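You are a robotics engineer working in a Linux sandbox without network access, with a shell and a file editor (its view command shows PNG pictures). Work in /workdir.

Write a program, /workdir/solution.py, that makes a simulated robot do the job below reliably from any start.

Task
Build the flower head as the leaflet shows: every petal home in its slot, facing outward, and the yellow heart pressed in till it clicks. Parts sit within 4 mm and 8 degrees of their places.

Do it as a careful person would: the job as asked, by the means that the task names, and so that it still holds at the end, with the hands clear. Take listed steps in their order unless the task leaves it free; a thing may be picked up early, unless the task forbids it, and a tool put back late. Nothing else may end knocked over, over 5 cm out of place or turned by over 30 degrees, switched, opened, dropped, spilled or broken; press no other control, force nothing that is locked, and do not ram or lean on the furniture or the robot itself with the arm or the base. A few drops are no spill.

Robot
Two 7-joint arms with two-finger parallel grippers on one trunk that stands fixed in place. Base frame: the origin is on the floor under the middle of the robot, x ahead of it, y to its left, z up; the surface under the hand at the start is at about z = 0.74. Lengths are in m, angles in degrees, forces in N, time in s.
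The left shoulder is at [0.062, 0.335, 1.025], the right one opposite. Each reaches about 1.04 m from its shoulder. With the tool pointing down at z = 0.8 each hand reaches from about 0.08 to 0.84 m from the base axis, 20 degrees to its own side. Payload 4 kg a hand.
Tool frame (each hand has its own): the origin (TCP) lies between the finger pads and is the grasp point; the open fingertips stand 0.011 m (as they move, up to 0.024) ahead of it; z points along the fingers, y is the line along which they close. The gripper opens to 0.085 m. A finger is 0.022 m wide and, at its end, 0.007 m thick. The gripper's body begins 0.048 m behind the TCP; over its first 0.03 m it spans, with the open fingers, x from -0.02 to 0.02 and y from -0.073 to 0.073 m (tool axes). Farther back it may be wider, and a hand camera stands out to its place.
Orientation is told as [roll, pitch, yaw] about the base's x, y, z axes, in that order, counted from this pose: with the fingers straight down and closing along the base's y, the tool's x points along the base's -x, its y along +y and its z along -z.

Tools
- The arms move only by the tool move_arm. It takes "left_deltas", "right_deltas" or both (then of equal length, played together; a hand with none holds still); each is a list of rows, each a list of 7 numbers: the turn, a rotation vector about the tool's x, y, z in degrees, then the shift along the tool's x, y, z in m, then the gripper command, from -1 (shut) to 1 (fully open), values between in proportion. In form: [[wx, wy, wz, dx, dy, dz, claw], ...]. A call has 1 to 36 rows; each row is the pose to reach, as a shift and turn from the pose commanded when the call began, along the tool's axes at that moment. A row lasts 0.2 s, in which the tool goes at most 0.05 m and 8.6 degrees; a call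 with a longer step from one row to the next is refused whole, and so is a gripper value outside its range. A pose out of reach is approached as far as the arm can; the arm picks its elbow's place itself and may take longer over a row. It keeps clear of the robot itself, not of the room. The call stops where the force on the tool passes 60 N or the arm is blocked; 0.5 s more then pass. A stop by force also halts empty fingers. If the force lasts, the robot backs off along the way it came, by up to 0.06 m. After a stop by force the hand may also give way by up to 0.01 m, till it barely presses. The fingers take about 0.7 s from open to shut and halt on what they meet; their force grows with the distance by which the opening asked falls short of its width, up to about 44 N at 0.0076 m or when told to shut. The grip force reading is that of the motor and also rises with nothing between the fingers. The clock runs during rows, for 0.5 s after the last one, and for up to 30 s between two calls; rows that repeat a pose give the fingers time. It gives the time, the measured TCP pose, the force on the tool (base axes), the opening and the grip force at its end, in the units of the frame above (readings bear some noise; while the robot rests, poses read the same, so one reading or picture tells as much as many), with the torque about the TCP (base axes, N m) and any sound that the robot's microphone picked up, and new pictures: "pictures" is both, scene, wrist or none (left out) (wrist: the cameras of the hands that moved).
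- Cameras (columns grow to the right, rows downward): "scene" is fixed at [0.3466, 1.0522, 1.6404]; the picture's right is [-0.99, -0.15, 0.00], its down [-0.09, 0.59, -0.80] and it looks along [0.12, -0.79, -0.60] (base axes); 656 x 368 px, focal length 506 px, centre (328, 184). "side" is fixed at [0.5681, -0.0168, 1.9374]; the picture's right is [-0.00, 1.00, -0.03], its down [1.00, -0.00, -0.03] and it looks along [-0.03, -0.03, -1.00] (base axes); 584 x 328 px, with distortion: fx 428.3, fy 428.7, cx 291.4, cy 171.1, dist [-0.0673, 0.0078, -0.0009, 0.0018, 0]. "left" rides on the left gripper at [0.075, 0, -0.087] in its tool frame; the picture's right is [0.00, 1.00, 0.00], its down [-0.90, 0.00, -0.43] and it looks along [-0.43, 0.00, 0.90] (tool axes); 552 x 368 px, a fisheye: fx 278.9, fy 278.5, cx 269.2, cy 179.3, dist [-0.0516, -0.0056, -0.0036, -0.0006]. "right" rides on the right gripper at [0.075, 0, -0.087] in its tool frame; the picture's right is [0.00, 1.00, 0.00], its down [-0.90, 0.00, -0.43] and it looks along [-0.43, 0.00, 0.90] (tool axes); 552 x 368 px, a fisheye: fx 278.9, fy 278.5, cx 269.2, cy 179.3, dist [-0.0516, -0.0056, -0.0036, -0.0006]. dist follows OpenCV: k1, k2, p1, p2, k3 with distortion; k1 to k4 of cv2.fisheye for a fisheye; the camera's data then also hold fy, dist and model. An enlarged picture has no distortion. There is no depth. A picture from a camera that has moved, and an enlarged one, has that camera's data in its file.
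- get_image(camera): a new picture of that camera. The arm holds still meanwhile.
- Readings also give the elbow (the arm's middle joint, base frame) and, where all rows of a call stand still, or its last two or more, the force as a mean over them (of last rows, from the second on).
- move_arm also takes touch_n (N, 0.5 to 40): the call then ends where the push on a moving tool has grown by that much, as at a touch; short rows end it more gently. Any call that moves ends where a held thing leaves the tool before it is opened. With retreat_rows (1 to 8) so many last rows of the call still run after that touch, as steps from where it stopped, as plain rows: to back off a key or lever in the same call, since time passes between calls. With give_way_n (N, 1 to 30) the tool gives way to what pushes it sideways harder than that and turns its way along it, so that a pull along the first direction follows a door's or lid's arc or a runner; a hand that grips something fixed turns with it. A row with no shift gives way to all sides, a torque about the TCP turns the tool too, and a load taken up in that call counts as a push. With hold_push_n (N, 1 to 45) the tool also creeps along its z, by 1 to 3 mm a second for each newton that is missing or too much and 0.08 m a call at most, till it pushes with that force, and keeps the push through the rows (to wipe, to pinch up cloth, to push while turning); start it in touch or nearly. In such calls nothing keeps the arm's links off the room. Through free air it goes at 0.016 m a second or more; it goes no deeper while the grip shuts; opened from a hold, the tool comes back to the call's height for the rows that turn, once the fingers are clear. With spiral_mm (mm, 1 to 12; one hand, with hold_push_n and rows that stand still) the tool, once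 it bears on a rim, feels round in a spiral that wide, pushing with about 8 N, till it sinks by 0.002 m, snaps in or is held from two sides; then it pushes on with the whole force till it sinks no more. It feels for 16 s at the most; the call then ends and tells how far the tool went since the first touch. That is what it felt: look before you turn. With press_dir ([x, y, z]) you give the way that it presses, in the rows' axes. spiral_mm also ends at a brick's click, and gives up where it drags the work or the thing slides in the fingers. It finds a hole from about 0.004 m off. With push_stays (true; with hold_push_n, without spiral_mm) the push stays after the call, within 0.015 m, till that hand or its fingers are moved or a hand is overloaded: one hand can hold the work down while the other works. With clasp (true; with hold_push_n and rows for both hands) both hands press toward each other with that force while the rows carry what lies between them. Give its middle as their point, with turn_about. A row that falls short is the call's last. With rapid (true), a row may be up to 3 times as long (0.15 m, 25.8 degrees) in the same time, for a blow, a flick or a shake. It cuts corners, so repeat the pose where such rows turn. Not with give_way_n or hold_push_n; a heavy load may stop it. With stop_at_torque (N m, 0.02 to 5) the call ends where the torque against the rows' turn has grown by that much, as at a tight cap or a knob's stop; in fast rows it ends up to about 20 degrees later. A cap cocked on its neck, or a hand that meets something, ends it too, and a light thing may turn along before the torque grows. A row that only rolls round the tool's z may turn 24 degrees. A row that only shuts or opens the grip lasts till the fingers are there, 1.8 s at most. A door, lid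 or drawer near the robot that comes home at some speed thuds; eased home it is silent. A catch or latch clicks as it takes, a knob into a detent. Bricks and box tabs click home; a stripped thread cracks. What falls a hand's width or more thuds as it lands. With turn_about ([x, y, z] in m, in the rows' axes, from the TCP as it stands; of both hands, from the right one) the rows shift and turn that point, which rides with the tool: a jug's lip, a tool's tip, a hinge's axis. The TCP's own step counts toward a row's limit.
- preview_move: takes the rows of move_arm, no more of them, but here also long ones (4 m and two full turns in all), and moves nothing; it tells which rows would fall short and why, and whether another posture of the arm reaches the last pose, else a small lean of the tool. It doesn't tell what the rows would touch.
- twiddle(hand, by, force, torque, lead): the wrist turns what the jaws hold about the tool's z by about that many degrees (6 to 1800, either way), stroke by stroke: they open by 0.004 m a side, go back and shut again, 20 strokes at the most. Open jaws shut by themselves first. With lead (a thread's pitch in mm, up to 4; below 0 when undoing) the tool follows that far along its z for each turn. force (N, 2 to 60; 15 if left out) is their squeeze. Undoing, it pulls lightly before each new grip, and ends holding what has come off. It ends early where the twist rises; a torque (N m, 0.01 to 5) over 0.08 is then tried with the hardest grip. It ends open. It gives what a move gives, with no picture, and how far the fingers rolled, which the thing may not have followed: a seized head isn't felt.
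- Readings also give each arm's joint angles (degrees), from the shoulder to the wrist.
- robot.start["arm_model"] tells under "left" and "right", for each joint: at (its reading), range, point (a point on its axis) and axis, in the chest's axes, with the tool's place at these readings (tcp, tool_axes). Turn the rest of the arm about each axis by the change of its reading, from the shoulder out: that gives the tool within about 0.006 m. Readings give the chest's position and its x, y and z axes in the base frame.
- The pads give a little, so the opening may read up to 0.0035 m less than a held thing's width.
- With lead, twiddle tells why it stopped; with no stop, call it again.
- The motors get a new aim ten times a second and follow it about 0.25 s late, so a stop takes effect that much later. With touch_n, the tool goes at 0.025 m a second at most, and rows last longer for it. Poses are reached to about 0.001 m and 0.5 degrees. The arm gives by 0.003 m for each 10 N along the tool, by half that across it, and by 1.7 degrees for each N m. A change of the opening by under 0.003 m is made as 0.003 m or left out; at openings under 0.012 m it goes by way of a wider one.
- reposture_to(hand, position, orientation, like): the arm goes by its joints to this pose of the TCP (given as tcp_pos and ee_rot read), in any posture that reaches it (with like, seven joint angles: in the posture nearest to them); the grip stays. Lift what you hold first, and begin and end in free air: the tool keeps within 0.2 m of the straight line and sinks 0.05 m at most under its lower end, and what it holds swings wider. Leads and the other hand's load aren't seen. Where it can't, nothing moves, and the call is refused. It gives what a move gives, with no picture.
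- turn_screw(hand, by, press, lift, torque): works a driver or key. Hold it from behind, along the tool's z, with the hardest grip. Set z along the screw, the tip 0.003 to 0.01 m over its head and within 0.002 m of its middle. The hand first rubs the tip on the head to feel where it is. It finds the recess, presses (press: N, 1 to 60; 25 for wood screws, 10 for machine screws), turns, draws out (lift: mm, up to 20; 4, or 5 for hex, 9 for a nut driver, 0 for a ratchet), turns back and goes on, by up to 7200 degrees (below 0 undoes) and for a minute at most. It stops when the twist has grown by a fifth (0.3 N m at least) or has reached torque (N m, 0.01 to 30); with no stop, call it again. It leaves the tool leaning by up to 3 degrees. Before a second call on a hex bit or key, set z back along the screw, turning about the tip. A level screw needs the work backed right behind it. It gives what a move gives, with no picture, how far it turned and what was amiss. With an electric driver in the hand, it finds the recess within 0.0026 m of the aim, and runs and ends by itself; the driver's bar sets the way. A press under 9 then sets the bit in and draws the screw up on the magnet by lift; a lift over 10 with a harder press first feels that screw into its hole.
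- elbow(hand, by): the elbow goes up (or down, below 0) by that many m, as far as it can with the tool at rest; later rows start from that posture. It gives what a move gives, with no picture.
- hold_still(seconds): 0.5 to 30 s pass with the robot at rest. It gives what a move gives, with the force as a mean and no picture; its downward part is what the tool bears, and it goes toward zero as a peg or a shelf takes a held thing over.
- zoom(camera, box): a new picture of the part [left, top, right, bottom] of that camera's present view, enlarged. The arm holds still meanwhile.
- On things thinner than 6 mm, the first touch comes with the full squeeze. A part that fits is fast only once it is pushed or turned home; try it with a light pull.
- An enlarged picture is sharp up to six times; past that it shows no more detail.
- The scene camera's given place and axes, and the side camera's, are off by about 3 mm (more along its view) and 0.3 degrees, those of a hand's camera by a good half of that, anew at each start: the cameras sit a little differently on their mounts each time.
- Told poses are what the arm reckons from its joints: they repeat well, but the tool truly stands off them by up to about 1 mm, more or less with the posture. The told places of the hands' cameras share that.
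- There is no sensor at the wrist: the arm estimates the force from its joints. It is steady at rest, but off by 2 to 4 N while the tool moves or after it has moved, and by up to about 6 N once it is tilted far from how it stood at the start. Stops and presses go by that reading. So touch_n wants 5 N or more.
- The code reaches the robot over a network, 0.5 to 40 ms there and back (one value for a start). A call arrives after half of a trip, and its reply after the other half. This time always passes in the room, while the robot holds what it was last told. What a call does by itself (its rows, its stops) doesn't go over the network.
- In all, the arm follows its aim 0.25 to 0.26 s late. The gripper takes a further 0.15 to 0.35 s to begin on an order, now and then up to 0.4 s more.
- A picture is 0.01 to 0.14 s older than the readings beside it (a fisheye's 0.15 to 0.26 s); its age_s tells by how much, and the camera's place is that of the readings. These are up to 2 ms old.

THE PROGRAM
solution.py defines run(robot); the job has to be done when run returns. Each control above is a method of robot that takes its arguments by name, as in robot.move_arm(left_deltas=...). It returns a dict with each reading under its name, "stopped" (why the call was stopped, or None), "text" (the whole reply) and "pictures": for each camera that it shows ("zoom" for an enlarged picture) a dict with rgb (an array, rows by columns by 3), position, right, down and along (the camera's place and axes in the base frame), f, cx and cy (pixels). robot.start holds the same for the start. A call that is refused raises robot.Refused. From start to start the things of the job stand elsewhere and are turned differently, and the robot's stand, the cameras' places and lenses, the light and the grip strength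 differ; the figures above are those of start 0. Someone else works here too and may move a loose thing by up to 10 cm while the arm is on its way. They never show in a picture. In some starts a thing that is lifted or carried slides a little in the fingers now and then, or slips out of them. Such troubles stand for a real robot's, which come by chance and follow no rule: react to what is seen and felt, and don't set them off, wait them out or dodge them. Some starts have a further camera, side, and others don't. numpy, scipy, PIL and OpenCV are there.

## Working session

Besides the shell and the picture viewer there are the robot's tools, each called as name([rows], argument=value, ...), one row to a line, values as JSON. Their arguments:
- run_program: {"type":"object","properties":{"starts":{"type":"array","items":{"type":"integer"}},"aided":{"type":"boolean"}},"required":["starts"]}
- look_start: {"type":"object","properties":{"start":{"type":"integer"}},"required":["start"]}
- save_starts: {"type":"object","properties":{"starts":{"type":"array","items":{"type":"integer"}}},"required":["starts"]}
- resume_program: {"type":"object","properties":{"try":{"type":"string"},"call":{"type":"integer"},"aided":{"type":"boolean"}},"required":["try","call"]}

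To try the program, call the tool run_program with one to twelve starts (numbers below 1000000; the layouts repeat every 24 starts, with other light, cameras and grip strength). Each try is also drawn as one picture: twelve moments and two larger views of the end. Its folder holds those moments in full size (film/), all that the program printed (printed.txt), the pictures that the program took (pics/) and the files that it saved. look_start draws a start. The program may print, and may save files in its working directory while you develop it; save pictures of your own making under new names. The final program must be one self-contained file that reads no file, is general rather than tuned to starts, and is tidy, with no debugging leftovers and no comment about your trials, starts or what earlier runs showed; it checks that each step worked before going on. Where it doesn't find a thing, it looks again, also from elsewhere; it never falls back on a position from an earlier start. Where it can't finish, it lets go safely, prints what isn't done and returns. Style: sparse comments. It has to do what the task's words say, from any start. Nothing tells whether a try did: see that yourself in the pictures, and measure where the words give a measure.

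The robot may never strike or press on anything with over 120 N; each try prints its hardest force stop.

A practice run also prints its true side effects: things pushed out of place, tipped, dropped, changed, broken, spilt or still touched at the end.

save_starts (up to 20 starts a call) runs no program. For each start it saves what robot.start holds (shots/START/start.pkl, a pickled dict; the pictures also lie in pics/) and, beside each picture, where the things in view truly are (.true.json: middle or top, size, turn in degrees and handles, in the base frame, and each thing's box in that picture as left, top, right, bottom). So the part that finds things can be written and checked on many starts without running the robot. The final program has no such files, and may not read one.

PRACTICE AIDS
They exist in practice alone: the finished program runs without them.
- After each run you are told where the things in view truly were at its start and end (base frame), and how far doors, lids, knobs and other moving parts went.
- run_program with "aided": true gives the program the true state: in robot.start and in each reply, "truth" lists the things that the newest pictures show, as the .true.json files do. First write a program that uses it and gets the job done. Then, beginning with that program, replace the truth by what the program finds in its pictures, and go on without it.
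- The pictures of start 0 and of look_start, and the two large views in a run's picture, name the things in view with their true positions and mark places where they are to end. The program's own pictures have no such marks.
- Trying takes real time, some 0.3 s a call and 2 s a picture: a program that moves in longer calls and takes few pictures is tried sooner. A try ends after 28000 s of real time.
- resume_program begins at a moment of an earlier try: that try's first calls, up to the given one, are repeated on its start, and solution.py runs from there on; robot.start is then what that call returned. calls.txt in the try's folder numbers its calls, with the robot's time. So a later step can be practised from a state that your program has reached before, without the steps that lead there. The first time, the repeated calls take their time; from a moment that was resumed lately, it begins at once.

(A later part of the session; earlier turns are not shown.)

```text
truly, at the end (base frame, m): flower hub middle [0.454, 0.127, 0.792], turned -42.0 degrees; large flower petal middle [0.482, 0.22, 0.833], turned 73.0 degrees; large flower petal middle [0.47, 0.031, 0.833], turned -81.0 degrees; large flower petal middle [0.398, 0.206, 0.833], turned 125.0 degrees; large flower petal middle [0.357, 0.133, 0.833], turned 176.0 degrees; large flower petal middle [0.544, 0.163, 0.833], turned 22.0 degrees; large flower petal middle [0.389, 0.055, 0.833], turned -132.0 degrees; large flower petal middle [0.539, 0.079, 0.833], turned -29.0 degrees; medium flower petal middle [0.509, 0.078, 0.849], turned -42.0 degrees; medium flower petal middle [0.438, 0.055, 0.849], turned -102.0 degrees; medium flower petal middle [0.384, 0.105, 0.849], turned -162.0 degrees; medium flower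 petal middle [0.4, 0.176, 0.849], turned 138.0 degrees; medium flower petal middle [0.524, 0.149, 0.849], turned 18.0 degrees; medium flower petal middle [0.469, 0.199, 0.849], turned 78.0 degrees; small flower petal middle [0.459, 0.173, 0.861], turned 84.0 degrees; small flower petal middle [0.477, 0.087, 0.861], turned -60.0 degrees
dium petal True block -10 0 12 [7.5 0.  1.5] 2.3 True
[432] hover True 0.92 123.0 [ 0.5 -0.1  1.   0.4 -0.3 -0.2]
[437] in [ 0. -0.  0.]
[441] PICK right medium petal True block 0 0 2 [7.5 0.  0. ] 2.5 True
[458] hover True 0.9 124.0 [-0.3  0.   0.8 -0.1  0.1 -0.2]
[463] in [ 0.6  0.1 -0. ]
[467] PICK right medium petal True block 0 0 2 [7.5 0.  0. ] 2.6 True
[484] hover True 0.96 106.0 [-0.6 -0.  -0.7  0.1 -0.2  0.1]
[489] in [ 0.9 -0.1 -0.4]
[504] PICK right small petal False block 0 0 62 [7.5 0.  3. ] 2.2 True
[522] hover True 0.97 32.0 [ 0.3  0.2  0.5  0.  -0.5 -0.1]
[527] in [ 0.6  0.8 -0.4]
[531] PICK left small petal False block 20 4 45 [6. 0. 0.] 5.8 True
[553] hover True 0.91 102.0 [-0.9 -0.3  0.3 -1.5 -0.8 -0.5]
[558] in [ 0.4  0.1 -0.2]
[562] PICK right small petal False block 90 0 16 [0.  0.  1.5] 4.8 False
[592] laid
[592] PICK right small petal False block 0 0 62 [7.5 0.  3. ] 2.9 True
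[610] hover True 0.99 71.0 [ 0.6 -0.1  0.7 -0.1 -0.2 -0.1]
[615] in [ 0.4  0.2 -0.1]
[619] PICK left small petal False block 60 0 11 [9.  0.  7.5] 4.9 False
[650] laid
[650] PICK left small petal False block 0 0 62 [7.5 0.  3. ] 2.9 True
[668] hover True 0.91 99.0 [ 1.1 -0.  -0.4 -0.2 -0.2 -0. ]
[673] in [ 0.5 -0.2 -0.6]
[677] PICK left small petal False tip 0 0 0 [0. 0. 0.] 9.3 True
[732] unexplained [] missing []
[732] found {3: 1, 2: 1} [(3, [292.0, -45.0, 764.0], [-30.0, 0.0, 79.0]), (2, [529.0, 398.0, 754.0], [60.0, -0.0, -91.0])]
[732] PICK left small petal False tip 0 0 0 [0. 0. 0.] 9.2 True
[785] unexplained [] missing []
[785] found {3: 1, 2: 1} [(3, [292.0, -45.0, 765.0], [-30.0, 0.0, 79.0]), (2, [518.0, 399.0, 753.0], [-13.0, -0.0, -91.0])]
[785] PICK left small petal False tip 0 0 0 [0. 0. 0.] 10.6 True
[839] unexplained [] missing []
[839] found {3: 1, 2: 1} [(3, [291.0, -45.0, 764.0], [-29.0, 0.0, 78.0]), (2, [522.0, 395.0, 753.0], [-7.0, -0.0, -91.0])]
[839] PICK left small petal False blade -30 0 55 [-1.5  0.   4.5] 17.2 False
[867] laid
[867] PICK left small petal False block 0 0 62 [7.5 0.  3. ] 2.9 True
[885] hover True 0.85 34.0 [ 0.3 -0.  -1.1  0.1 -1.8  0. ]
[890] in [ 0.3  0.3 -0.4]
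[903] PICK right heart False head 20 0 58 [ 0.   0.  -1.5] 1.5 True
[922] hover True 0.99 170.0 [ 1.2  0.2  0.3  0.1 -0.2 -7.2]
[927] press 17 True
[927] in [0.4 0.3 0.1]
[942]    home? True (0, 3) 3 1.0 [-1.4  0.1  1.5 -0.1  0.9 -0.2]
[942]    home? True (2, 4) 3 0.95 [ 0.1  0.7  1.9 -0.5 -0.6  0.2]
[942] The flower head is built.
cpu 270 calls 945 refused 0

start 40: the program ran to its end; ended at 1535 s after 737 calls; force stops 0; side effects: none; picture: runs/046_start40/film.png
truly, at the start (base frame, m): flower hub middle [0.516, -0.109, 0.792], turned -89.0 degrees; large flower petal middle [0.378, 0.271, 0.774], turned -89.0 degrees; large flower petal middle [0.491, 0.272, 0.774], turned -89.0 degrees; large flower petal middle [0.604, 0.273, 0.774], turned -89.0 degrees; large flower petal middle [0.379, 0.177, 0.774], turned -89.0 degrees; large flower petal middle [0.492, 0.178, 0.774], turned -89.0 degrees; large flower petal middle [0.605, 0.179, 0.774], turned -89.0 degrees; large flower petal middle [0.606, 0.085, 0.774], turned -89.0 degrees; medium flower petal middle [0.523, -0.319, 0.783], turned -89.0 degrees; medium flower petal middle [0.524, -0.408, 0.783], turned -89.0 degrees; medium flower petal middle [0.525, -0.497, 0.783], turned -89.0 degrees; medium flower petal middle [0.623, -0.318, 0.783], turned -89.0 degrees; medium flower petal middle [0.78, -0.395, 0.742], turned -119.0 degrees; medium flower petal middle [0.625, -0.496, 0.783], turned -89.0 degrees; small flower petal middle [0.378, -0.331, 0.756], turned -134.0 degrees; small flower petal middle [0.38, -0.242, 0.751], turned -150.0 degrees
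truly, at the end (base frame, m): flower hub middle [0.513, -0.112, 0.792], turned -90.0 degrees; large flower petal middle [0.416, -0.112, 0.833], turned -180.0 degrees; large flower petal middle [0.453, -0.188, 0.833], turned -129.0 degrees; large flower petal middle [0.601, -0.154, 0.833], turned -26.0 degrees; large flower petal middle [0.535, -0.017, 0.833], turned 77.0 degrees; large flower petal middle [0.453, -0.036, 0.833], turned 129.0 degrees; large flower petal middle [0.601, -0.07, 0.833], turned 26.0 degrees; large flower petal middle [0.535, -0.207, 0.833], turned -77.0 degrees; medium flower petal middle [0.513, -0.038, 0.849], turned 90.0 degrees; medium flower petal middle [0.514, -0.185, 0.849], turned -90.0 degrees; medium flower petal middle [0.45, -0.149, 0.849], turned -150.0 degrees; medium flower petal middle [0.45, -0.075, 0.849], turned 150.0 degrees; medium flower petal middle [0.577, -0.075, 0.849], turned 30.0 degrees; medium flower petal middle [0.577, -0.149, 0.849], turned -30.0 degrees; small flower petal middle [0.551, -0.085, 0.861], turned 36.0 degrees; small flower petal middle [0.467, -0.112, 0.861], turned -180.0 degrees
al True block 10 0 8 [ 0.  0. -3.] 3.5 True
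[270] hover True 0.96 112.0 [ 0.8  0.2  1.6 -0.3 -0.2  0.7]
[275] in [ 0.4 -0.6 -0.2]
[279] PICK left large petal True block 10 0 8 [ 3.  0. -3.] 2.8 True
[296] hover True 0.97 105.0 [0.8 0.2 2.1 0.3 0.8 0.6]
[301] in [ 0.2 -0.4  0.2]
[305] PICK right large petal True block -10 0 13 [7.5 0.  1.5] 1.6 True
[325] hover True 0.88 102.0 [0.8 0.1 1.  0.2 0.  0. ]
[330] in [ 0.3 -0.2 -0.2]
[343] PICK right medium petal True block -10 0 12 [7.5 0.  1.5] 2.2 True
[362] hover True 0.96 125.0 [-0.7  0.   0.6  0.8 -0.   0.2]
[367] in [ 0.5  0.1 -0.6]
[371] PICK right medium petal True block -10 0 12 [7.5 0.  1.5] 2.1 True
[386] hover True 0.96 70.0 [ 0.2  0.1  0.3 -0.6  0.3  0.3]
[391] in [-0.   0.1 -0.3]
[395] PICK right medium petal True block -10 0 13 [7.5 0.  1.5] 2.1 True
[410] hover True 0.89 149.0 [ 0.   0.   1.3 -0.8  0.8  0.5]
[415] in [0.2 0.2 0.2]
[419] PICK right medium petal True block -10 0 12 [7.5 0.  1.5] 2.1 True
[438] hover True 0.95 107.0 [-0.3 -0.   0.8 -0.5  0.1  0.4]
[443] in [ 0.2  0.9 -0.1]
[447] PICK right medium petal True block -10 0 12 [7.5 0.  1.5] 2.1 True
[462] hover True 0.96 71.0 [-0.6 -0.   0.9 -0.2  0.8  0.1]
[467] in [0.4 0.4 0.1]
[471] PICK right medium petal False block 30 0 17 [-7.5  0.   7.5] 5.2 False
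[504] laid
[504] PICK left medium petal False block 0 0 47 [7.5 0.  0. ] 3.2 True
[524] hover True 0.97 104.0 [-0.3 -0.  -0.2  0.2 -0.1  0.1]
[529] in [ 0.1 -0.4 -0.1]
[544] PICK right small petal False block 10 0 58 [6.  0.  1.5] 2.6 True
[565] hover True 0.78 72.0 [ 0.9 -0.2  0.6 -0.1  0.1  0.1]
[570] in [-0.4  0.1  0.2]
[574] PICK right small petal False block 10 0 57 [6.  0.  1.5] 3.1 True
[591] hover True 0.95 125.0 [ 0.3  0.1  0.   0.5 -0.2  0.8]
[596] in [ 0.5 -0.5 -0.7]
[600] PICK right small petal False block 10 0 52 [7.5 0.  3. ] 3.0 True
[620] hover True 0.97 68.0 [ 1.1 -0.1  0.7  0.2  0.2  0.2]
[625] in [ 0.2  0.4 -0.4]
[629] PICK right small petal False block 10 0 52 [7.5 0.  3. ] 3.1 True
[649] hover True 0.93 110.0 [ 1.2  0.   1.3  0.1 -0.   0.3]
[654] in [0.8 0.7 0.3]
[658] PICK right small petal False block 10 8 52 [7.5 0.  0. ] 6.5 True
[675] hover True 0.9 93.0 [ 0.5 -0.  -0.6 -1.2 -0.8  0.6]
[680] in [ 0.1 -0.1 -0.7]
[693] PICK left heart False head 20 0 60 [ 0.   0.  -1.5] 1.6 True
[713] hover True 0.99 168.0 [-0.2 -0.  -0.2 -0.2 -0.6  6.5]
[718] press 17 False
[719] press 25 True
[719] in [-0.4  0.1  0. ]
[734] The flower head is built.
cpu 106 calls 737 refused 0

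start 41: the program ran to its end; ended at 2605 s after 1208 calls; force stops 0; side effects: none; picture: runs/046_start41/film.png
truly, at the start (base frame, m): flower hub middle [0.565, -0.041, 0.792], turned 56.0 degrees; large flower petal middle [0.444, 0.407, 0.774], turned -90.0 degrees; large flower petal middle [0.557, 0.407, 0.774], turned -90.0 degrees; large flower petal middle [0.67, 0.407, 0.774], turned -90.0 degrees; large flower petal middle [0.445, 0.313, 0.774], turned -90.0 degrees; large flower petal middle [0.558, 0.313, 0.774], turned -90.0 degrees; large flower petal middle [0.671, 0.313, 0.774], turned -90.0 degrees; large flower petal middle [0.671, 0.219, 0.774], turned -90.0 degrees; medium flower petal middle [0.584, -0.185, 0.783], turned -90.0 degrees; medium flower petal middle [0.584, -0.274, 0.783], turned -90.0 degrees; medium flower petal middle [0.584, -0.363, 0.783], turned -90.0 degrees; medium flower petal middle [0.684, -0.184, 0.783], turned -90.0 degrees; medium flower petal middle [0.818, -0.226, 0.742], turned 11.0 degrees; medium flower petal middle [0.684, -0.362, 0.783], turned -90.0 degrees; small flower petal middle [0.497, -0.187, 0.79], turned -90.0 degrees; small flower petal middle [0.437, -0.121, 0.751], turned 43.0 degrees
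truly, at the end (base frame, m): flower hub middle [0.563, -0.043, 0.792], turned 57.0 degrees; large flower petal middle [0.513, 0.04, 0.833], turned 121.0 degrees; large flower petal middle [0.493, -0.11, 0.833], turned -136.0 degrees; large flower petal middle [0.572, -0.14, 0.833], turned -85.0 degrees; large flower petal middle [0.597, 0.048, 0.833], turned 70.0 degrees; large flower petal middle [0.467, -0.03, 0.833], turned 172.0 degrees; large flower petal middle [0.655, -0.013, 0.833], turned 18.0 degrees; large flower petal middle [0.644, -0.096, 0.833], turned -33.0 degrees; medium flower petal middle [0.596, -0.109, 0.849], turned -63.0 degrees; medium flower petal middle [0.523, -0.104, 0.849], turned -123.0 degrees; medium flower petal middle [0.489, -0.039, 0.849], turned 177.0 degrees; medium flower petal middle [0.53, 0.023, 0.849], turned 117.0 degrees; medium flower petal middle [0.603, 0.019, 0.849], turned 57.0 degrees; medium flower petal middle [0.636, -0.047, 0.849], turned -3.0 degrees; small flower petal middle [0.599, -0.014, 0.861], turned 39.0 degrees; small flower petal middle [0.55, -0.088, 0.861], turned -105.0 degrees
PICK right medium petal False block 60 0 12 [-7.5  0.   7.5] 5.6 False
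[628] laid
[628] PICK left medium petal False block 0 0 47 [7.5 0.  0. ] 3.1 True
[648] hover True 1.0 52.0 [ 0.9  0.1  0.1 -0.8 -0.7  0.3]
[653] in [ 0.8  0.3 -0. ]
[657] PICK right medium petal False block 45 0 4 [-1.5  0.  -1.5] 9.4 False
[688] laid
[688] PICK left medium petal False block 0 0 47 [7.5 0.  0. ] 3.8 True
[708] hover True 0.96 103.0 [-0.1 -0.1  0.7 -0.6  0.3 -0.2]
[713] in [ 0.2 -0.2  0.3]
[728] PICK left small petal False block 10 0 52 [6.  0.  1.5] 2.2 True
[747] hover True 0.93 125.0 [ 0.   0.  -0.4  0.5  0.1  0.2]
[752] in [-0.2 -0.4  0. ]
[756] PICK left small petal False block 10 0 52 [6.  0.  1.5] 2.3 True
[775] hover True 0.94 54.0 [ 1.4  0.  -3.   0.   2.2  0. ]
[780] in [0.4 0.2 0.3]
[784] PICK right small petal False block 60 0 5 [9. 0. 6.] 4.7 False
[815] laid
[815] PICK left small petal False block 10 0 52 [7.5 0.  3. ] 3.2 True
[835] hover True 0.95 102.0 [-0.2 -0.1 -0.1 -0.3  0.2 -0.7]
[840] in [0.3 0.1 0.3]
[844] PICK right small petal False blade 15 0 51 [0. 0. 3.] 14.9 False
[879] laid
[879] PICK right small petal False block 0 0 62 [7.5 0.  3. ] 3.3 True
[898] hover True 0.92 59.0 [ 5.1  0.5 -4.   0.1  3.   0.1]
[903] in [-0.8  0.7 -0.1]
[907] PICK right small petal False tip 0 0 0 [0. 0. 0.] 27.5 True
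[959] unexplained [] missing []
[959] found {3: 1, 2: 1} [(3, [509.0, 249.0, 763.0], [-89.0, 0.0, 79.0]), (2, [411.0, -255.0, 756.0], [-147.0, 0.0, 67.0])]
[959] PICK right small petal False tip 0 0 0 [0. 0. 0.] 26.8 True
[1011] unexplained [] missing []
[1011] found {3: 1, 2: 1} [(3, [509.0, 249.0, 764.0], [-88.0, 0.0, 80.0]), (2, [411.0, -252.0, 756.0], [-155.0, 1.0, 68.0])]
[1011] PICK left small petal False tip 0 0 0 [0. 0. 0.] 28.2 True
[1064] unexplained [] missing []
[1064] found {3: 1, 2: 1} [(3, [509.0, 249.0, 763.0], [-88.0, -0.0, 79.0]), (2, [412.0, -251.0, 756.0], [-155.0, -0.0, 67.0])]
[1064] PICK right small petal False block 60 0 7 [-9.   0.   7.5] 9.5 False
[1096] laid
[1096] PICK right small petal False block 10 4 52 [7.5 0.  3. ] 4.0 True
[1115] hover True 0.96 133.0 [ 4.6  0.1 -2.6 -0.1  1.3  0.4]
[1120] in [ 0.9 -0.4 -0.5]
[1138] PICK left heart False head 75 0 4 [0.  0.  4.5] 3.2 False
[1166] laid
[1166] PICK left heart False head 30 0 51 [-1.5  0.  -3. ] 2.3 True
[1186] hover True 0.98 172.0 [ 0.3 -0.3 -0.7 -0.6 -0.5 -4.7]
[1191] press 17 True
[1191] in [ 0.1 -1.  -0.1]
[1206] The flower head is built.
cpu 242 calls 1208 refused 2

start 42: the program ran to its end; ended at 1622 s after 774 calls; force stops 0; side effects: none; picture: runs/046_start42/film.png
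truly, at the start (base frame, m): flower hub middle [0.52, -0.044, 0.792], turned -89.0 degrees; large flower petal middle [0.38, 0.334, 0.774], turned -89.0 degrees; large flower petal middle [0.493, 0.336, 0.774], turned -89.0 degrees; large flower petal middle [0.606, 0.338, 0.774], turned -89.0 degrees; large flower petal middle [0.381, 0.24, 0.774], turned -89.0 degrees; large flower petal middle [0.494, 0.242, 0.774], turned -89.0 degrees; large flower petal middle [0.844, 0.282, 0.744], turned 55.0 degrees; large flower petal middle [0.609, 0.15, 0.774], turned -89.0 degrees; medium flower petal middle [0.529, -0.255, 0.783], turned -89.0 degrees; medium flower petal middle [0.53, -0.344, 0.783], turned -89.0 degrees; medium flower petal middle [0.532, -0.433, 0.783], turned -89.0 degrees; medium flower petal middle [0.782, -0.322, 0.742], turned -4.0 degrees; medium flower petal middle [0.63, -0.342, 0.783], turned -89.0 degrees; medium flower petal middle [0.632, -0.431, 0.783], turned -89.0 degrees; small flower petal middle [0.461, -0.183, 0.751], turned -6.0 degrees; small flower petal middle [0.447, -0.453, 0.751], turned -31.0 degrees
truly, at the end (base frame, m): flower hub middle [0.514, -0.046, 0.792], turned -91.0 degrees; large flower petal middle [0.536, 0.049, 0.833], turned 77.0 degrees; large flower petal middle [0.453, -0.121, 0.833], turned -129.0 degrees; large flower petal middle [0.417, -0.045, 0.833], turned 179.0 degrees; large flower petal middle [0.602, -0.005, 0.833], turned 25.0 degrees; large flower petal middle [0.454, 0.031, 0.833], turned 128.0 degrees; large flower petal middle [0.601, -0.089, 0.833], turned -26.0 degrees; large flower petal middle [0.535, -0.141, 0.833], turned -78.0 degrees; medium flower petal middle [0.577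, -0.083, 0.849], turned -31.0 degrees; medium flower petal middle [0.45, -0.082, 0.849], turned -151.0 degrees; medium flower petal middle [0.514, -0.119, 0.849], turned -91.0 degrees; medium flower petal middle [0.578, -0.01, 0.849], turned 29.0 degrees; medium flower petal middle [0.451, -0.009, 0.849], turned 149.0 degrees; medium flower petal middle [0.515, 0.028, 0.849], turned 89.0 degrees; small flower petal middle [0.5, -0.002, 0.861], turned 107.0 degrees; small flower petal middle [0.552, -0.019, 0.861], turned 35.0 degrees
block 0 0 3 [ 7.5  0.  -1.5] 2.2 True
[300] hover True 0.96 93.0 [ 0.7 -0.  -0.  -0.2  0.2 -0.3]
[305] in [ 0.5  0.  -0.1]
[309] PICK left large petal False block 45 15 19 [-1.5  0.   0. ] 7.2 False
[338] laid
[338] PICK left large petal False block 30 0 1 [-4.5  0.   0. ] 2.5 True
[353] hover True 0.86 112.0 [ 0.4 -0.1  0.3 -0.3  0.6 -0.2]
[358] in [ 0.7  0.  -0.3]
[373]    home? True (0, 3) 3 0.9 [ 1.4 -0.3 -1.4  0.1  0.2  0.1]
[373] PICK right medium petal True block -10 0 12 [7.5 0.  1.5] 2.1 True
[392] hover True 0.92 74.0 [ 0.3 -0.1  0.9  0.8  0.3  0.2]
[397] in [ 0.2 -0.1 -0.1]
[401] PICK right medium petal True block -10 0 12 [7.5 0.  1.5] 2.1 True
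[418] hover True 0.93 140.0 [ 1.  -0.   1.6  0.7  0.8  0.2]
[423] in [0.5 0.3 0.6]
[427] PICK right medium petal True block -10 0 13 [7.5 0.  1.5] 2.1 True
[442] hover True 0.89 70.0 [-0.7  0.   1.5  0.6  1.2 -0.1]
[447] in [1.3 0.3 0.2]
[451] PICK right medium petal True block -10 0 12 [7.5 0.  1.5] 2.1 True
[470] hover True 0.89 116.0 [ 0.9 -0.   0.8 -0.6  0.1  0.1]
[475] in [ 0.1  0.2 -0. ]
[479] PICK right medium petal True block -10 0 12 [7.5 0.  1.5] 2.1 True
[498] hover True 0.95 128.0 [ 0.1  0.   1.3  0.8 -0.2  0.1]
[503] in [ 0.4 -0.2 -0.2]
[507] PICK right medium petal False block 60 0 12 [-7.5  0.   7.5] 4.4 False
[537] laid
[537] PICK left medium petal False block 0 0 47 [7.5 0.  0. ] 3.2 True
[557] hover True 0.96 102.0 [-0.5  0.2 -0.1 -0.4  0.3  0.3]
[562] in [ 0.2 -0.2 -0.1]
[577] PICK right small petal False block 0 0 62 [7.5 0.  3. ] 2.0 True
[597] hover True 0.78 59.0 [ 1.  -0.1  0.6 -0.2  0.  -0.1]
[602] in [ 0.3 -0.1  0.1]
[606] PICK right small petal False block 0 0 62 [7.5 0.  3. ] 2.1 True
[627] hover True 0.77 112.0 [ 1.7 -0.   0.9 -0.5 -0.1 -0.2]
[632] in [ 0.6  0.7 -0.3]
[636] PICK left small petal False block 10 0 52 [7.5 0.  3. ] 3.0 True
[655] hover True 0.93 103.0 [ 0.4  0.  -0.1 -0.  -0.3  0. ]
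[660] in [ 1.  -0.4 -0.2]
[667] PICK right small petal False block 0 0 62 [7.5 0.  0. ] 4.4 True
[688] hover True 0.93 54.0 [ 0.5 -0.   0.8  0.7  0.5  0.3]
[693] in [-0.3 -0.1 -0.6]
[697] PICK right small petal False block 20 0 43 [6. 0. 0.] 5.3 True
[714] hover True 0.91 91.0 [ 1.4  0.   0.8  0.3 -0.6  0.2]
[719] in [ 0.4 -0.2 -0.5]
[732] PICK left heart False head 20 0 59 [ 3.   0.  -1.5] 2.3 True
[751] hover True 0.94 176.0 [-0.8  0.6 -0.4  0.5  0.2  6.3]
[756] press 17 False
[757] press 25 True
[757] in [-0.7 -0.1 -0.3]
[772] The flower head is built.
cpu 117 calls 774 refused 0

start 43: the program ran to its end; ended at 1465 s after 707 calls; force stops 0; side effects: none; picture: runs/046_start43/film.png
truly, at the start (base frame, m): flower hub middle [0.53, 0.05, 0.792], turned -90.0 degrees; large flower petal middle [0.385, 0.464, 0.757], turned -88.0 degrees; large flower petal middle [0.51, 0.431, 0.774], turned -90.0 degrees; large flower petal middle [0.623, 0.431, 0.774], turned -90.0 degrees; large flower petal middle [0.347, 0.313, 0.749], turned 54.0 degrees; large flower petal middle [0.51, 0.337, 0.774], turned -90.0 degrees; large flower petal middle [0.623, 0.337, 0.774], turned -90.0 degrees; large flower petal middle [0.623, 0.243, 0.774], turned -90.0 degrees; medium flower petal middle [0.535, -0.16, 0.783], turned -90.0 degrees; medium flower petal middle [0.535, -0.249, 0.783], turned -90.0 degrees; medium flower petal middle [0.535, -0.338, 0.783], turned -90.0 degrees; medium flower petal middle [0.635, -0.16, 0.783], turned -90.0 degrees; medium flower petal middle [0.635, -0.249, 0.783], turned -90.0 degrees; medium flower petal middle [0.635, -0.338, 0.783], turned -90.0 degrees; small flower petal middle [0.343, 0.042,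 0.747], turned 169.0 degrees; small flower petal middle [0.418, -0.068, 0.751], turned -28.0 degrees
truly, at the end (base frame, m): flower hub middle [0.527, 0.047, 0.792], turned -90.0 degrees; large flower petal middle [0.615, 0.09, 0.833], turned 26.0 degrees; large flower petal middle [0.55, -0.047, 0.833], turned -77.0 degrees; large flower petal middle [0.468, -0.029, 0.833], turned -128.0 degrees; large flower petal middle [0.549, 0.142, 0.833], turned 77.0 degrees; large flower petal middle [0.466, 0.123, 0.833], turned 129.0 degrees; large flower petal middle [0.43, 0.047, 0.833], turned -180.0 degrees; large flower petal middle [0.615, 0.006, 0.833], turned -25.0 degrees; medium flower petal middle [0.528, -0.026, 0.849], turned -90.0 degrees; medium flower petal middle [0.591, 0.011, 0.849], turned -30.0 degrees; medium flower petal middle [0.464, 0.01, 0.849], turned -150.0 degrees; medium flower petal middle [0.463, 0.083, 0.849], turned 150.0 degrees; medium flower petal middle [0.527, 0.121, 0.849], turned 90.0 degrees; medium flower petal middle [0.591, 0.084, 0.849], turned 30.0 degrees; small flower petal middle [0.513, 0.003, 0.861], turned -108.0 degrees; small flower petal middle [0.513, 0.091, 0.861], turned 108.0 degrees
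in [ 0.1 -0.  -0.1]
[249] PICK left large petal True block -10 0 12 [6.  0.  1.5] 2.4 True
[266] hover True 0.99 96.0 [-0.3 -0.1  1.4 -0.3  0.2  0. ]
[271] in [ 0.2 -0.1 -0.6]
[275] PICK left large petal True block -10 0 12 [7.5 0.  1.5] 1.6 True
[292] hover True 0.98 96.0 [-0.4 -0.   1.   0.7  1.5  0.1]
[297] in [-0.  -0.1  0. ]
[301] PICK left large petal True block 0 0 3 [ 7.5  0.  -1.5] 2.5 True
[318] hover True 0.98 93.0 [ 0.1 -0.   1.1  0.3  0.3  0.1]
[323] in [-0.2 -0.7 -0.3]
[338] PICK right medium petal True block -10 0 12 [7.5 0.  1.5] 2.1 True
[357] hover True 0.86 73.0 [-0.1  0.1  0.7 -0.7  0.6  0.3]
[362] in [0.9 0.2 0.3]
[366] PICK right medium petal True block -10 0 12 [7.5 0.  1.5] 2.1 True
[385] hover True 0.95 75.0 [-0.4 -0.   0.1  0.2  0.1 -0.2]
[390] in [ 0.7 -0.  -0.1]
[394] PICK right medium petal True block -10 0 12 [7.5 0.  1.5] 2.1 True
[413] hover True 0.9 147.0 [-0.2  0.   1.1 -0.2  0.4  0.6]
[418] in [-0.4  1.   0.1]
[422] PICK right medium petal True block -10 0 12 [7.5 0.  1.5] 2.1 True
[441] hover True 0.93 115.0 [ 0.5  0.   1.4 -0.4  0.1  0.4]
[446] in [ 0.2  1.  -0.4]
[450] PICK right medium petal True block 0 0 2 [7.5 0.  0. ] 2.4 True
[469] hover True 0.91 131.0 [-1.4 -0.2  0.2 -0.8 -0.3  0.3]
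[474] in [ 0.4 -0.2 -0.7]
[478] PICK right medium petal True block 0 0 2 [7.5 0.  0. ] 2.8 True
[493] hover True 0.87 92.0 [-1.9 -0.  -4.2  0.4  3.7 -0.1]
[498] in [ 0.5  0.3 -0.2]
[513] PICK right small petal False block 10 0 52 [6.  0.  1.5] 2.3 True
[531] hover True 0.79 113.0 [ 0.4  0.1  0.4 -0.1 -0.  -0.1]
[536] in [ 0.1 -0.2 -0.1]
[540] PICK left small petal False block 0 0 62 [7.5 0.  3. ] 2.0 True
[561] hover True 0.91 117.0 [-0.7  0.  -0.5  0.3 -0.2  0.2]
[566] in [ 0.3  0.1 -0.1]
[570] PICK right small petal True block 0 0 3 [7.5 0.  0. ] 3.5 True
[589] hover True 0.9 51.0 [-1.  -0.   0.2  0.2 -0.1  0. ]
[594] in [0.2 0.3 0. ]
[598] PICK right small petal True block 0 0 3 [7.5 0.  3. ] 1.6 True
[613] hover False 0.58 65.0 [0. 0. 0. 0. 0. 0.]
[619] hover True 0.92 93.0 [-0.8  0.1 -3.9  0.4  1.7  0.5]
[624] in [0.4 0.1 0.1]
[628] PICK right small petal True block 0 0 3 [7.5 0.  3. ] 2.3 True
[643] hover True 0.94 114.0 [ 0.6  0.  -0.1 -0.3 -0.6  0.4]
[648] in [ 0.4  0.8 -0. ]
[663] PICK left heart False head 20 0 61 [ 0.   0.  -1.5] 2.0 True
[684] hover True 0.99 171.0 [-0.1  0.4 -0.1 -0.  -0.6  6.6]
[689] press 17 False
[690] press 25 True
[690] in [ 0.4 -0.4 -0.2]
[705] The flower head is built.
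cpu 81 calls 707 refused 1

start 44: the program ran to its end; ended at 1299 s after 661 calls; force stops 0; side effects: none; picture: runs/046_start44/film.png
truly, at the start (base frame, m): flower hub middle [0.465, 0.061, 0.792], turned -46.0 degrees; large flower petal middle [0.497, 0.431, 0.774], turned -90.0 degrees; large flower petal middle [0.61, 0.431, 0.774], turned -90.0 degrees; large flower petal middle [0.723, 0.431, 0.774], turned -90.0 degrees; large flower petal middle [0.497, 0.337, 0.774], turned -90.0 degrees; large flower petal middle [0.61, 0.337, 0.774], turned -90.0 degrees; large flower petal middle [0.723, 0.337, 0.774], turned -90.0 degrees; large flower petal middle [0.723, 0.243, 0.774], turned -90.0 degrees; medium flower petal middle [0.635, -0.16, 0.783], turned -90.0 degrees; medium flower petal middle [0.635, -0.249, 0.783], turned -90.0 degrees; medium flower petal middle [0.635, -0.338, 0.783], turned -90.0 degrees; medium flower petal middle [0.735, -0.16, 0.783], turned -90.0 degrees; medium flower petal middle [0.735, -0.249, 0.783], turned -90.0 degrees; medium flower petal middle [0.735, -0.338, 0.783], turned -90.0 degrees; small flower petal middle [0.548, -0.162, 0.79], turned -90.0 degrees; small flower petal middle [0.434, -0.192, 0.747], turned -65.0 degrees
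truly, at the end (base frame, m): flower hub middle [0.462, 0.063, 0.792], turned -46.0 degrees; large flower petal middle [0.554, 0.093, 0.833], turned 18.0 degrees; large flower petal middle [0.366, 0.075, 0.833], turned 173.0 degrees; large flower petal middle [0.392, -0.005, 0.833], turned -136.0 degrees; large flower petal middle [0.412, 0.145, 0.833], turned 121.0 degrees; large flower petal middle [0.495, 0.154, 0.833], turned 70.0 degrees; large flower petal middle [0.471, -0.034, 0.833], turned -85.0 degrees; large flower petal middle [0.543, 0.009, 0.833], turned -33.0 degrees; medium flower petal middle [0.442, -0.008, 0.849], turned -106.0 degrees; medium flower petal middle [0.513, 0.01, 0.849], turned -46.0 degrees; medium flower petal middle [0.533, 0.08, 0.849], turned 14.0 degrees; medium flower petal middle [0.391, 0.044, 0.849], turned -166.0 degrees; medium flower petal middle [0.411, 0.116, 0.849], turned 134.0 degrees; medium flower petal middle [0.482, 0.133, 0.849], turned 74.0 degrees; small flower petal middle [0.508, 0.069, 0.861], turned 8.0 degrees; small flower petal middle [0.421, 0.084, 0.861], turned 152.0 degrees
211] hover True 0.98 102.0 [ 0.2  0.1 -0.  -0.2  3.5 -0.2]
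[216] in [-0.4 -0.6 -0.2]
[220] PICK left large petal True block -10 0 12 [6.  0.  1.5] 2.5 True
[235] hover True 0.94 118.0 [-0.2 -0.1 -0.7  0.2  3.7 -0.1]
[240] in [ 0.2 -0.2 -0.2]
[244] PICK left large petal True block -10 0 12 [7.5 0.  0. ] 2.0 True
[261] hover True 0.94 105.0 [-0.4 -0.   1.7  1.5 -0.   0.7]
[266] in [0.1 0.2 0. ]
[270] PICK left large petal True block -10 0 12 [7.5 0.  1.5] 2.3 True
[287] hover True 0.96 98.0 [-0.1 -0.   1.5  0.2  0.6  0.3]
[292] in [ 0.2 -0.2  0.3]
[305] PICK right medium petal True block -10 0 12 [7.5 0.  1.5] 2.1 True
[324] hover True 0.93 70.0 [-0.3  0.1 -1.4  0.2  4.9  0. ]
[329] in [0.6 0.  0. ]
[333] PICK right medium petal True block -10 0 12 [7.5 0.  1.5] 2.1 True
[350] hover True 0.89 73.0 [-0.3  0.   0.5 -0.4  0.1 -0.1]
[355] in [-0.   0.5 -0.5]
[359] PICK right medium petal True block -10 0 12 [7.5 0.  1.5] 2.1 True
[374] hover True 0.96 114.0 [-0.   0.   0.6 -0.9  0.   0.6]
[379] in [-0.1  0.  -0.5]
[383] PICK right medium petal True block -10 0 12 [7.5 0.  1.5] 2.4 True
[400] hover True 0.91 81.0 [ 0.7  0.   0.6 -0.9  0.3 -0. ]
[405] in [ 0.3  0.2 -0.4]
[409] PICK right medium petal True block -10 0 12 [7.5 0.  1.5] 2.2 True
[426] hover True 0.93 103.0 [ 0.5 -0.   0.8 -0.4  0.2  0.1]
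[431] in [ 0.3  0.6 -0.1]
[435] PICK right medium petal True block -10 0 12 [7.5 0.  1.5] 2.2 True
[450] hover True 1.0 145.0 [ 0.1  0.1  0.7 -0.6  0.6  0.2]
[455] in [0.4 0.6 0. ]
[470] PICK right small petal False block 10 0 46 [7.5 0.  0. ] 3.4 True
[487] hover True 0.29 73.0 [ 5.2 -0.  -2.6  0.   0.4  0.2]
[492] in [0.3 0.3 0. ]
[496] PICK right small petal False block 10 0 57 [6.  0.  1.5] 2.7 True
[512] hover True 0.89 56.0 [ 1.1  0.   0.6  0.2 -0.2  0.3]
[517] in [-0.   0.3 -0.5]
[521] PICK right small petal False block 10 0 57 [7.5 0.  3. ] 3.2 True
[540] hover True 0.98 57.0 [1.2 0.  1.7 0.1 0.4 0. ]
[545] in [ 0.4  0.2 -0.1]
[551] PICK right small petal True block 0 0 3 [7.5 0.  3. ] 1.5 True
[567] hover True 0.94 83.0 [ 0.6  0.  -3.1  0.   0.9  0.4]
[572] in [ 0.9 -0.2  0. ]
[576] PICK left small petal False block 10 0 52 [7.5 0.  3. ] 4.4 True
[596] hover True 0.97 29.0 [-1.5  0.   0.3 -0.   1.1  0. ]
[601] in [ 0.5 -1.  -0.2]
[616] PICK left heart False head 20 0 60 [ 1.5  0.  -1.5] 1.9 True
[639] hover True 0.92 166.0 [-0.1  0.   0.2  0.   0.1  5.7]
[644] press 17 True
[644] in [-0.3  0.2 -0.5]
[657] The flower head is built.
cpu 85 calls 661 refused 0
```

```bash
cd /workdir; cat ends.py; R=$(ls runs | grep ^046); for r in $R; do echo "== $r"; grep -E "Setback|NOT IN|False [0-9.]+ [0-9.]+ \[|tip|blade|tang|FAILED|again|ABOVE|home\? False|Traceback" runs/$r/printed.txt | cut -c1-150; done; python3 ends.py $R
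```

```text
"""ends.py run... : the last two close-ups of each try"""
from dev import *
ims=[]
for run in sys.argv[1:]:
    P=sorted(glob.glob(f'runs/{run}/pics/*zoom*.png'),key=lambda p:int(''.join(c for c in os.path.basename(p).split('_')[0] if c.isdigit())))
    for p in P[-3::2]:
        im=cv2.resize(cv2.imread(p),(480,480),interpolation=cv2.INTER_AREA);cv2.putText(im,run,(4,20),0,.7,(255,255,255),2);ims.append(im)
mont(ims,4,'v/a.png',1)
== 046_start36
[429] Setback: a part slipped out of the fingers.
== 046_start37
== 046_start39
[104] Setback: a part slipped out of the fingers.
[677] PICK left small petal False tip 0 0 0 [0. 0. 0.] 9.3 True
[732] PICK left small petal False tip 0 0 0 [0. 0. 0.] 9.2 True
[785] PICK left small petal False tip 0 0 0 [0. 0. 0.] 10.6 True
[839] PICK left small petal False blade -30 0 55 [-1.5  0.   4.5] 17.2 False
== 046_start40
== 046_start41
[152] PICK left small petal False tip 0 0 0 [0. 0. 0.] 52.3 True
[201] PICK right small petal False tip 0 0 0 [0. 0. 0.] 53.2 True
[559] Setback: a part slipped out of the fingers.
[844] PICK right small petal False blade 15 0 51 [0. 0. 3.] 14.9 False
[907] PICK right small petal False tip 0 0 0 [0. 0. 0.] 27.5 True
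[959] PICK right small petal False tip 0 0 0 [0. 0. 0.] 26.8 True
[1011] PICK left small petal False tip 0 0 0 [0. 0. 0.] 28.2 True
== 046_start42
== 046_start43
[613] hover False 0.58 65.0 [0. 0. 0. 0. 0. 0.]
== 046_start44
```

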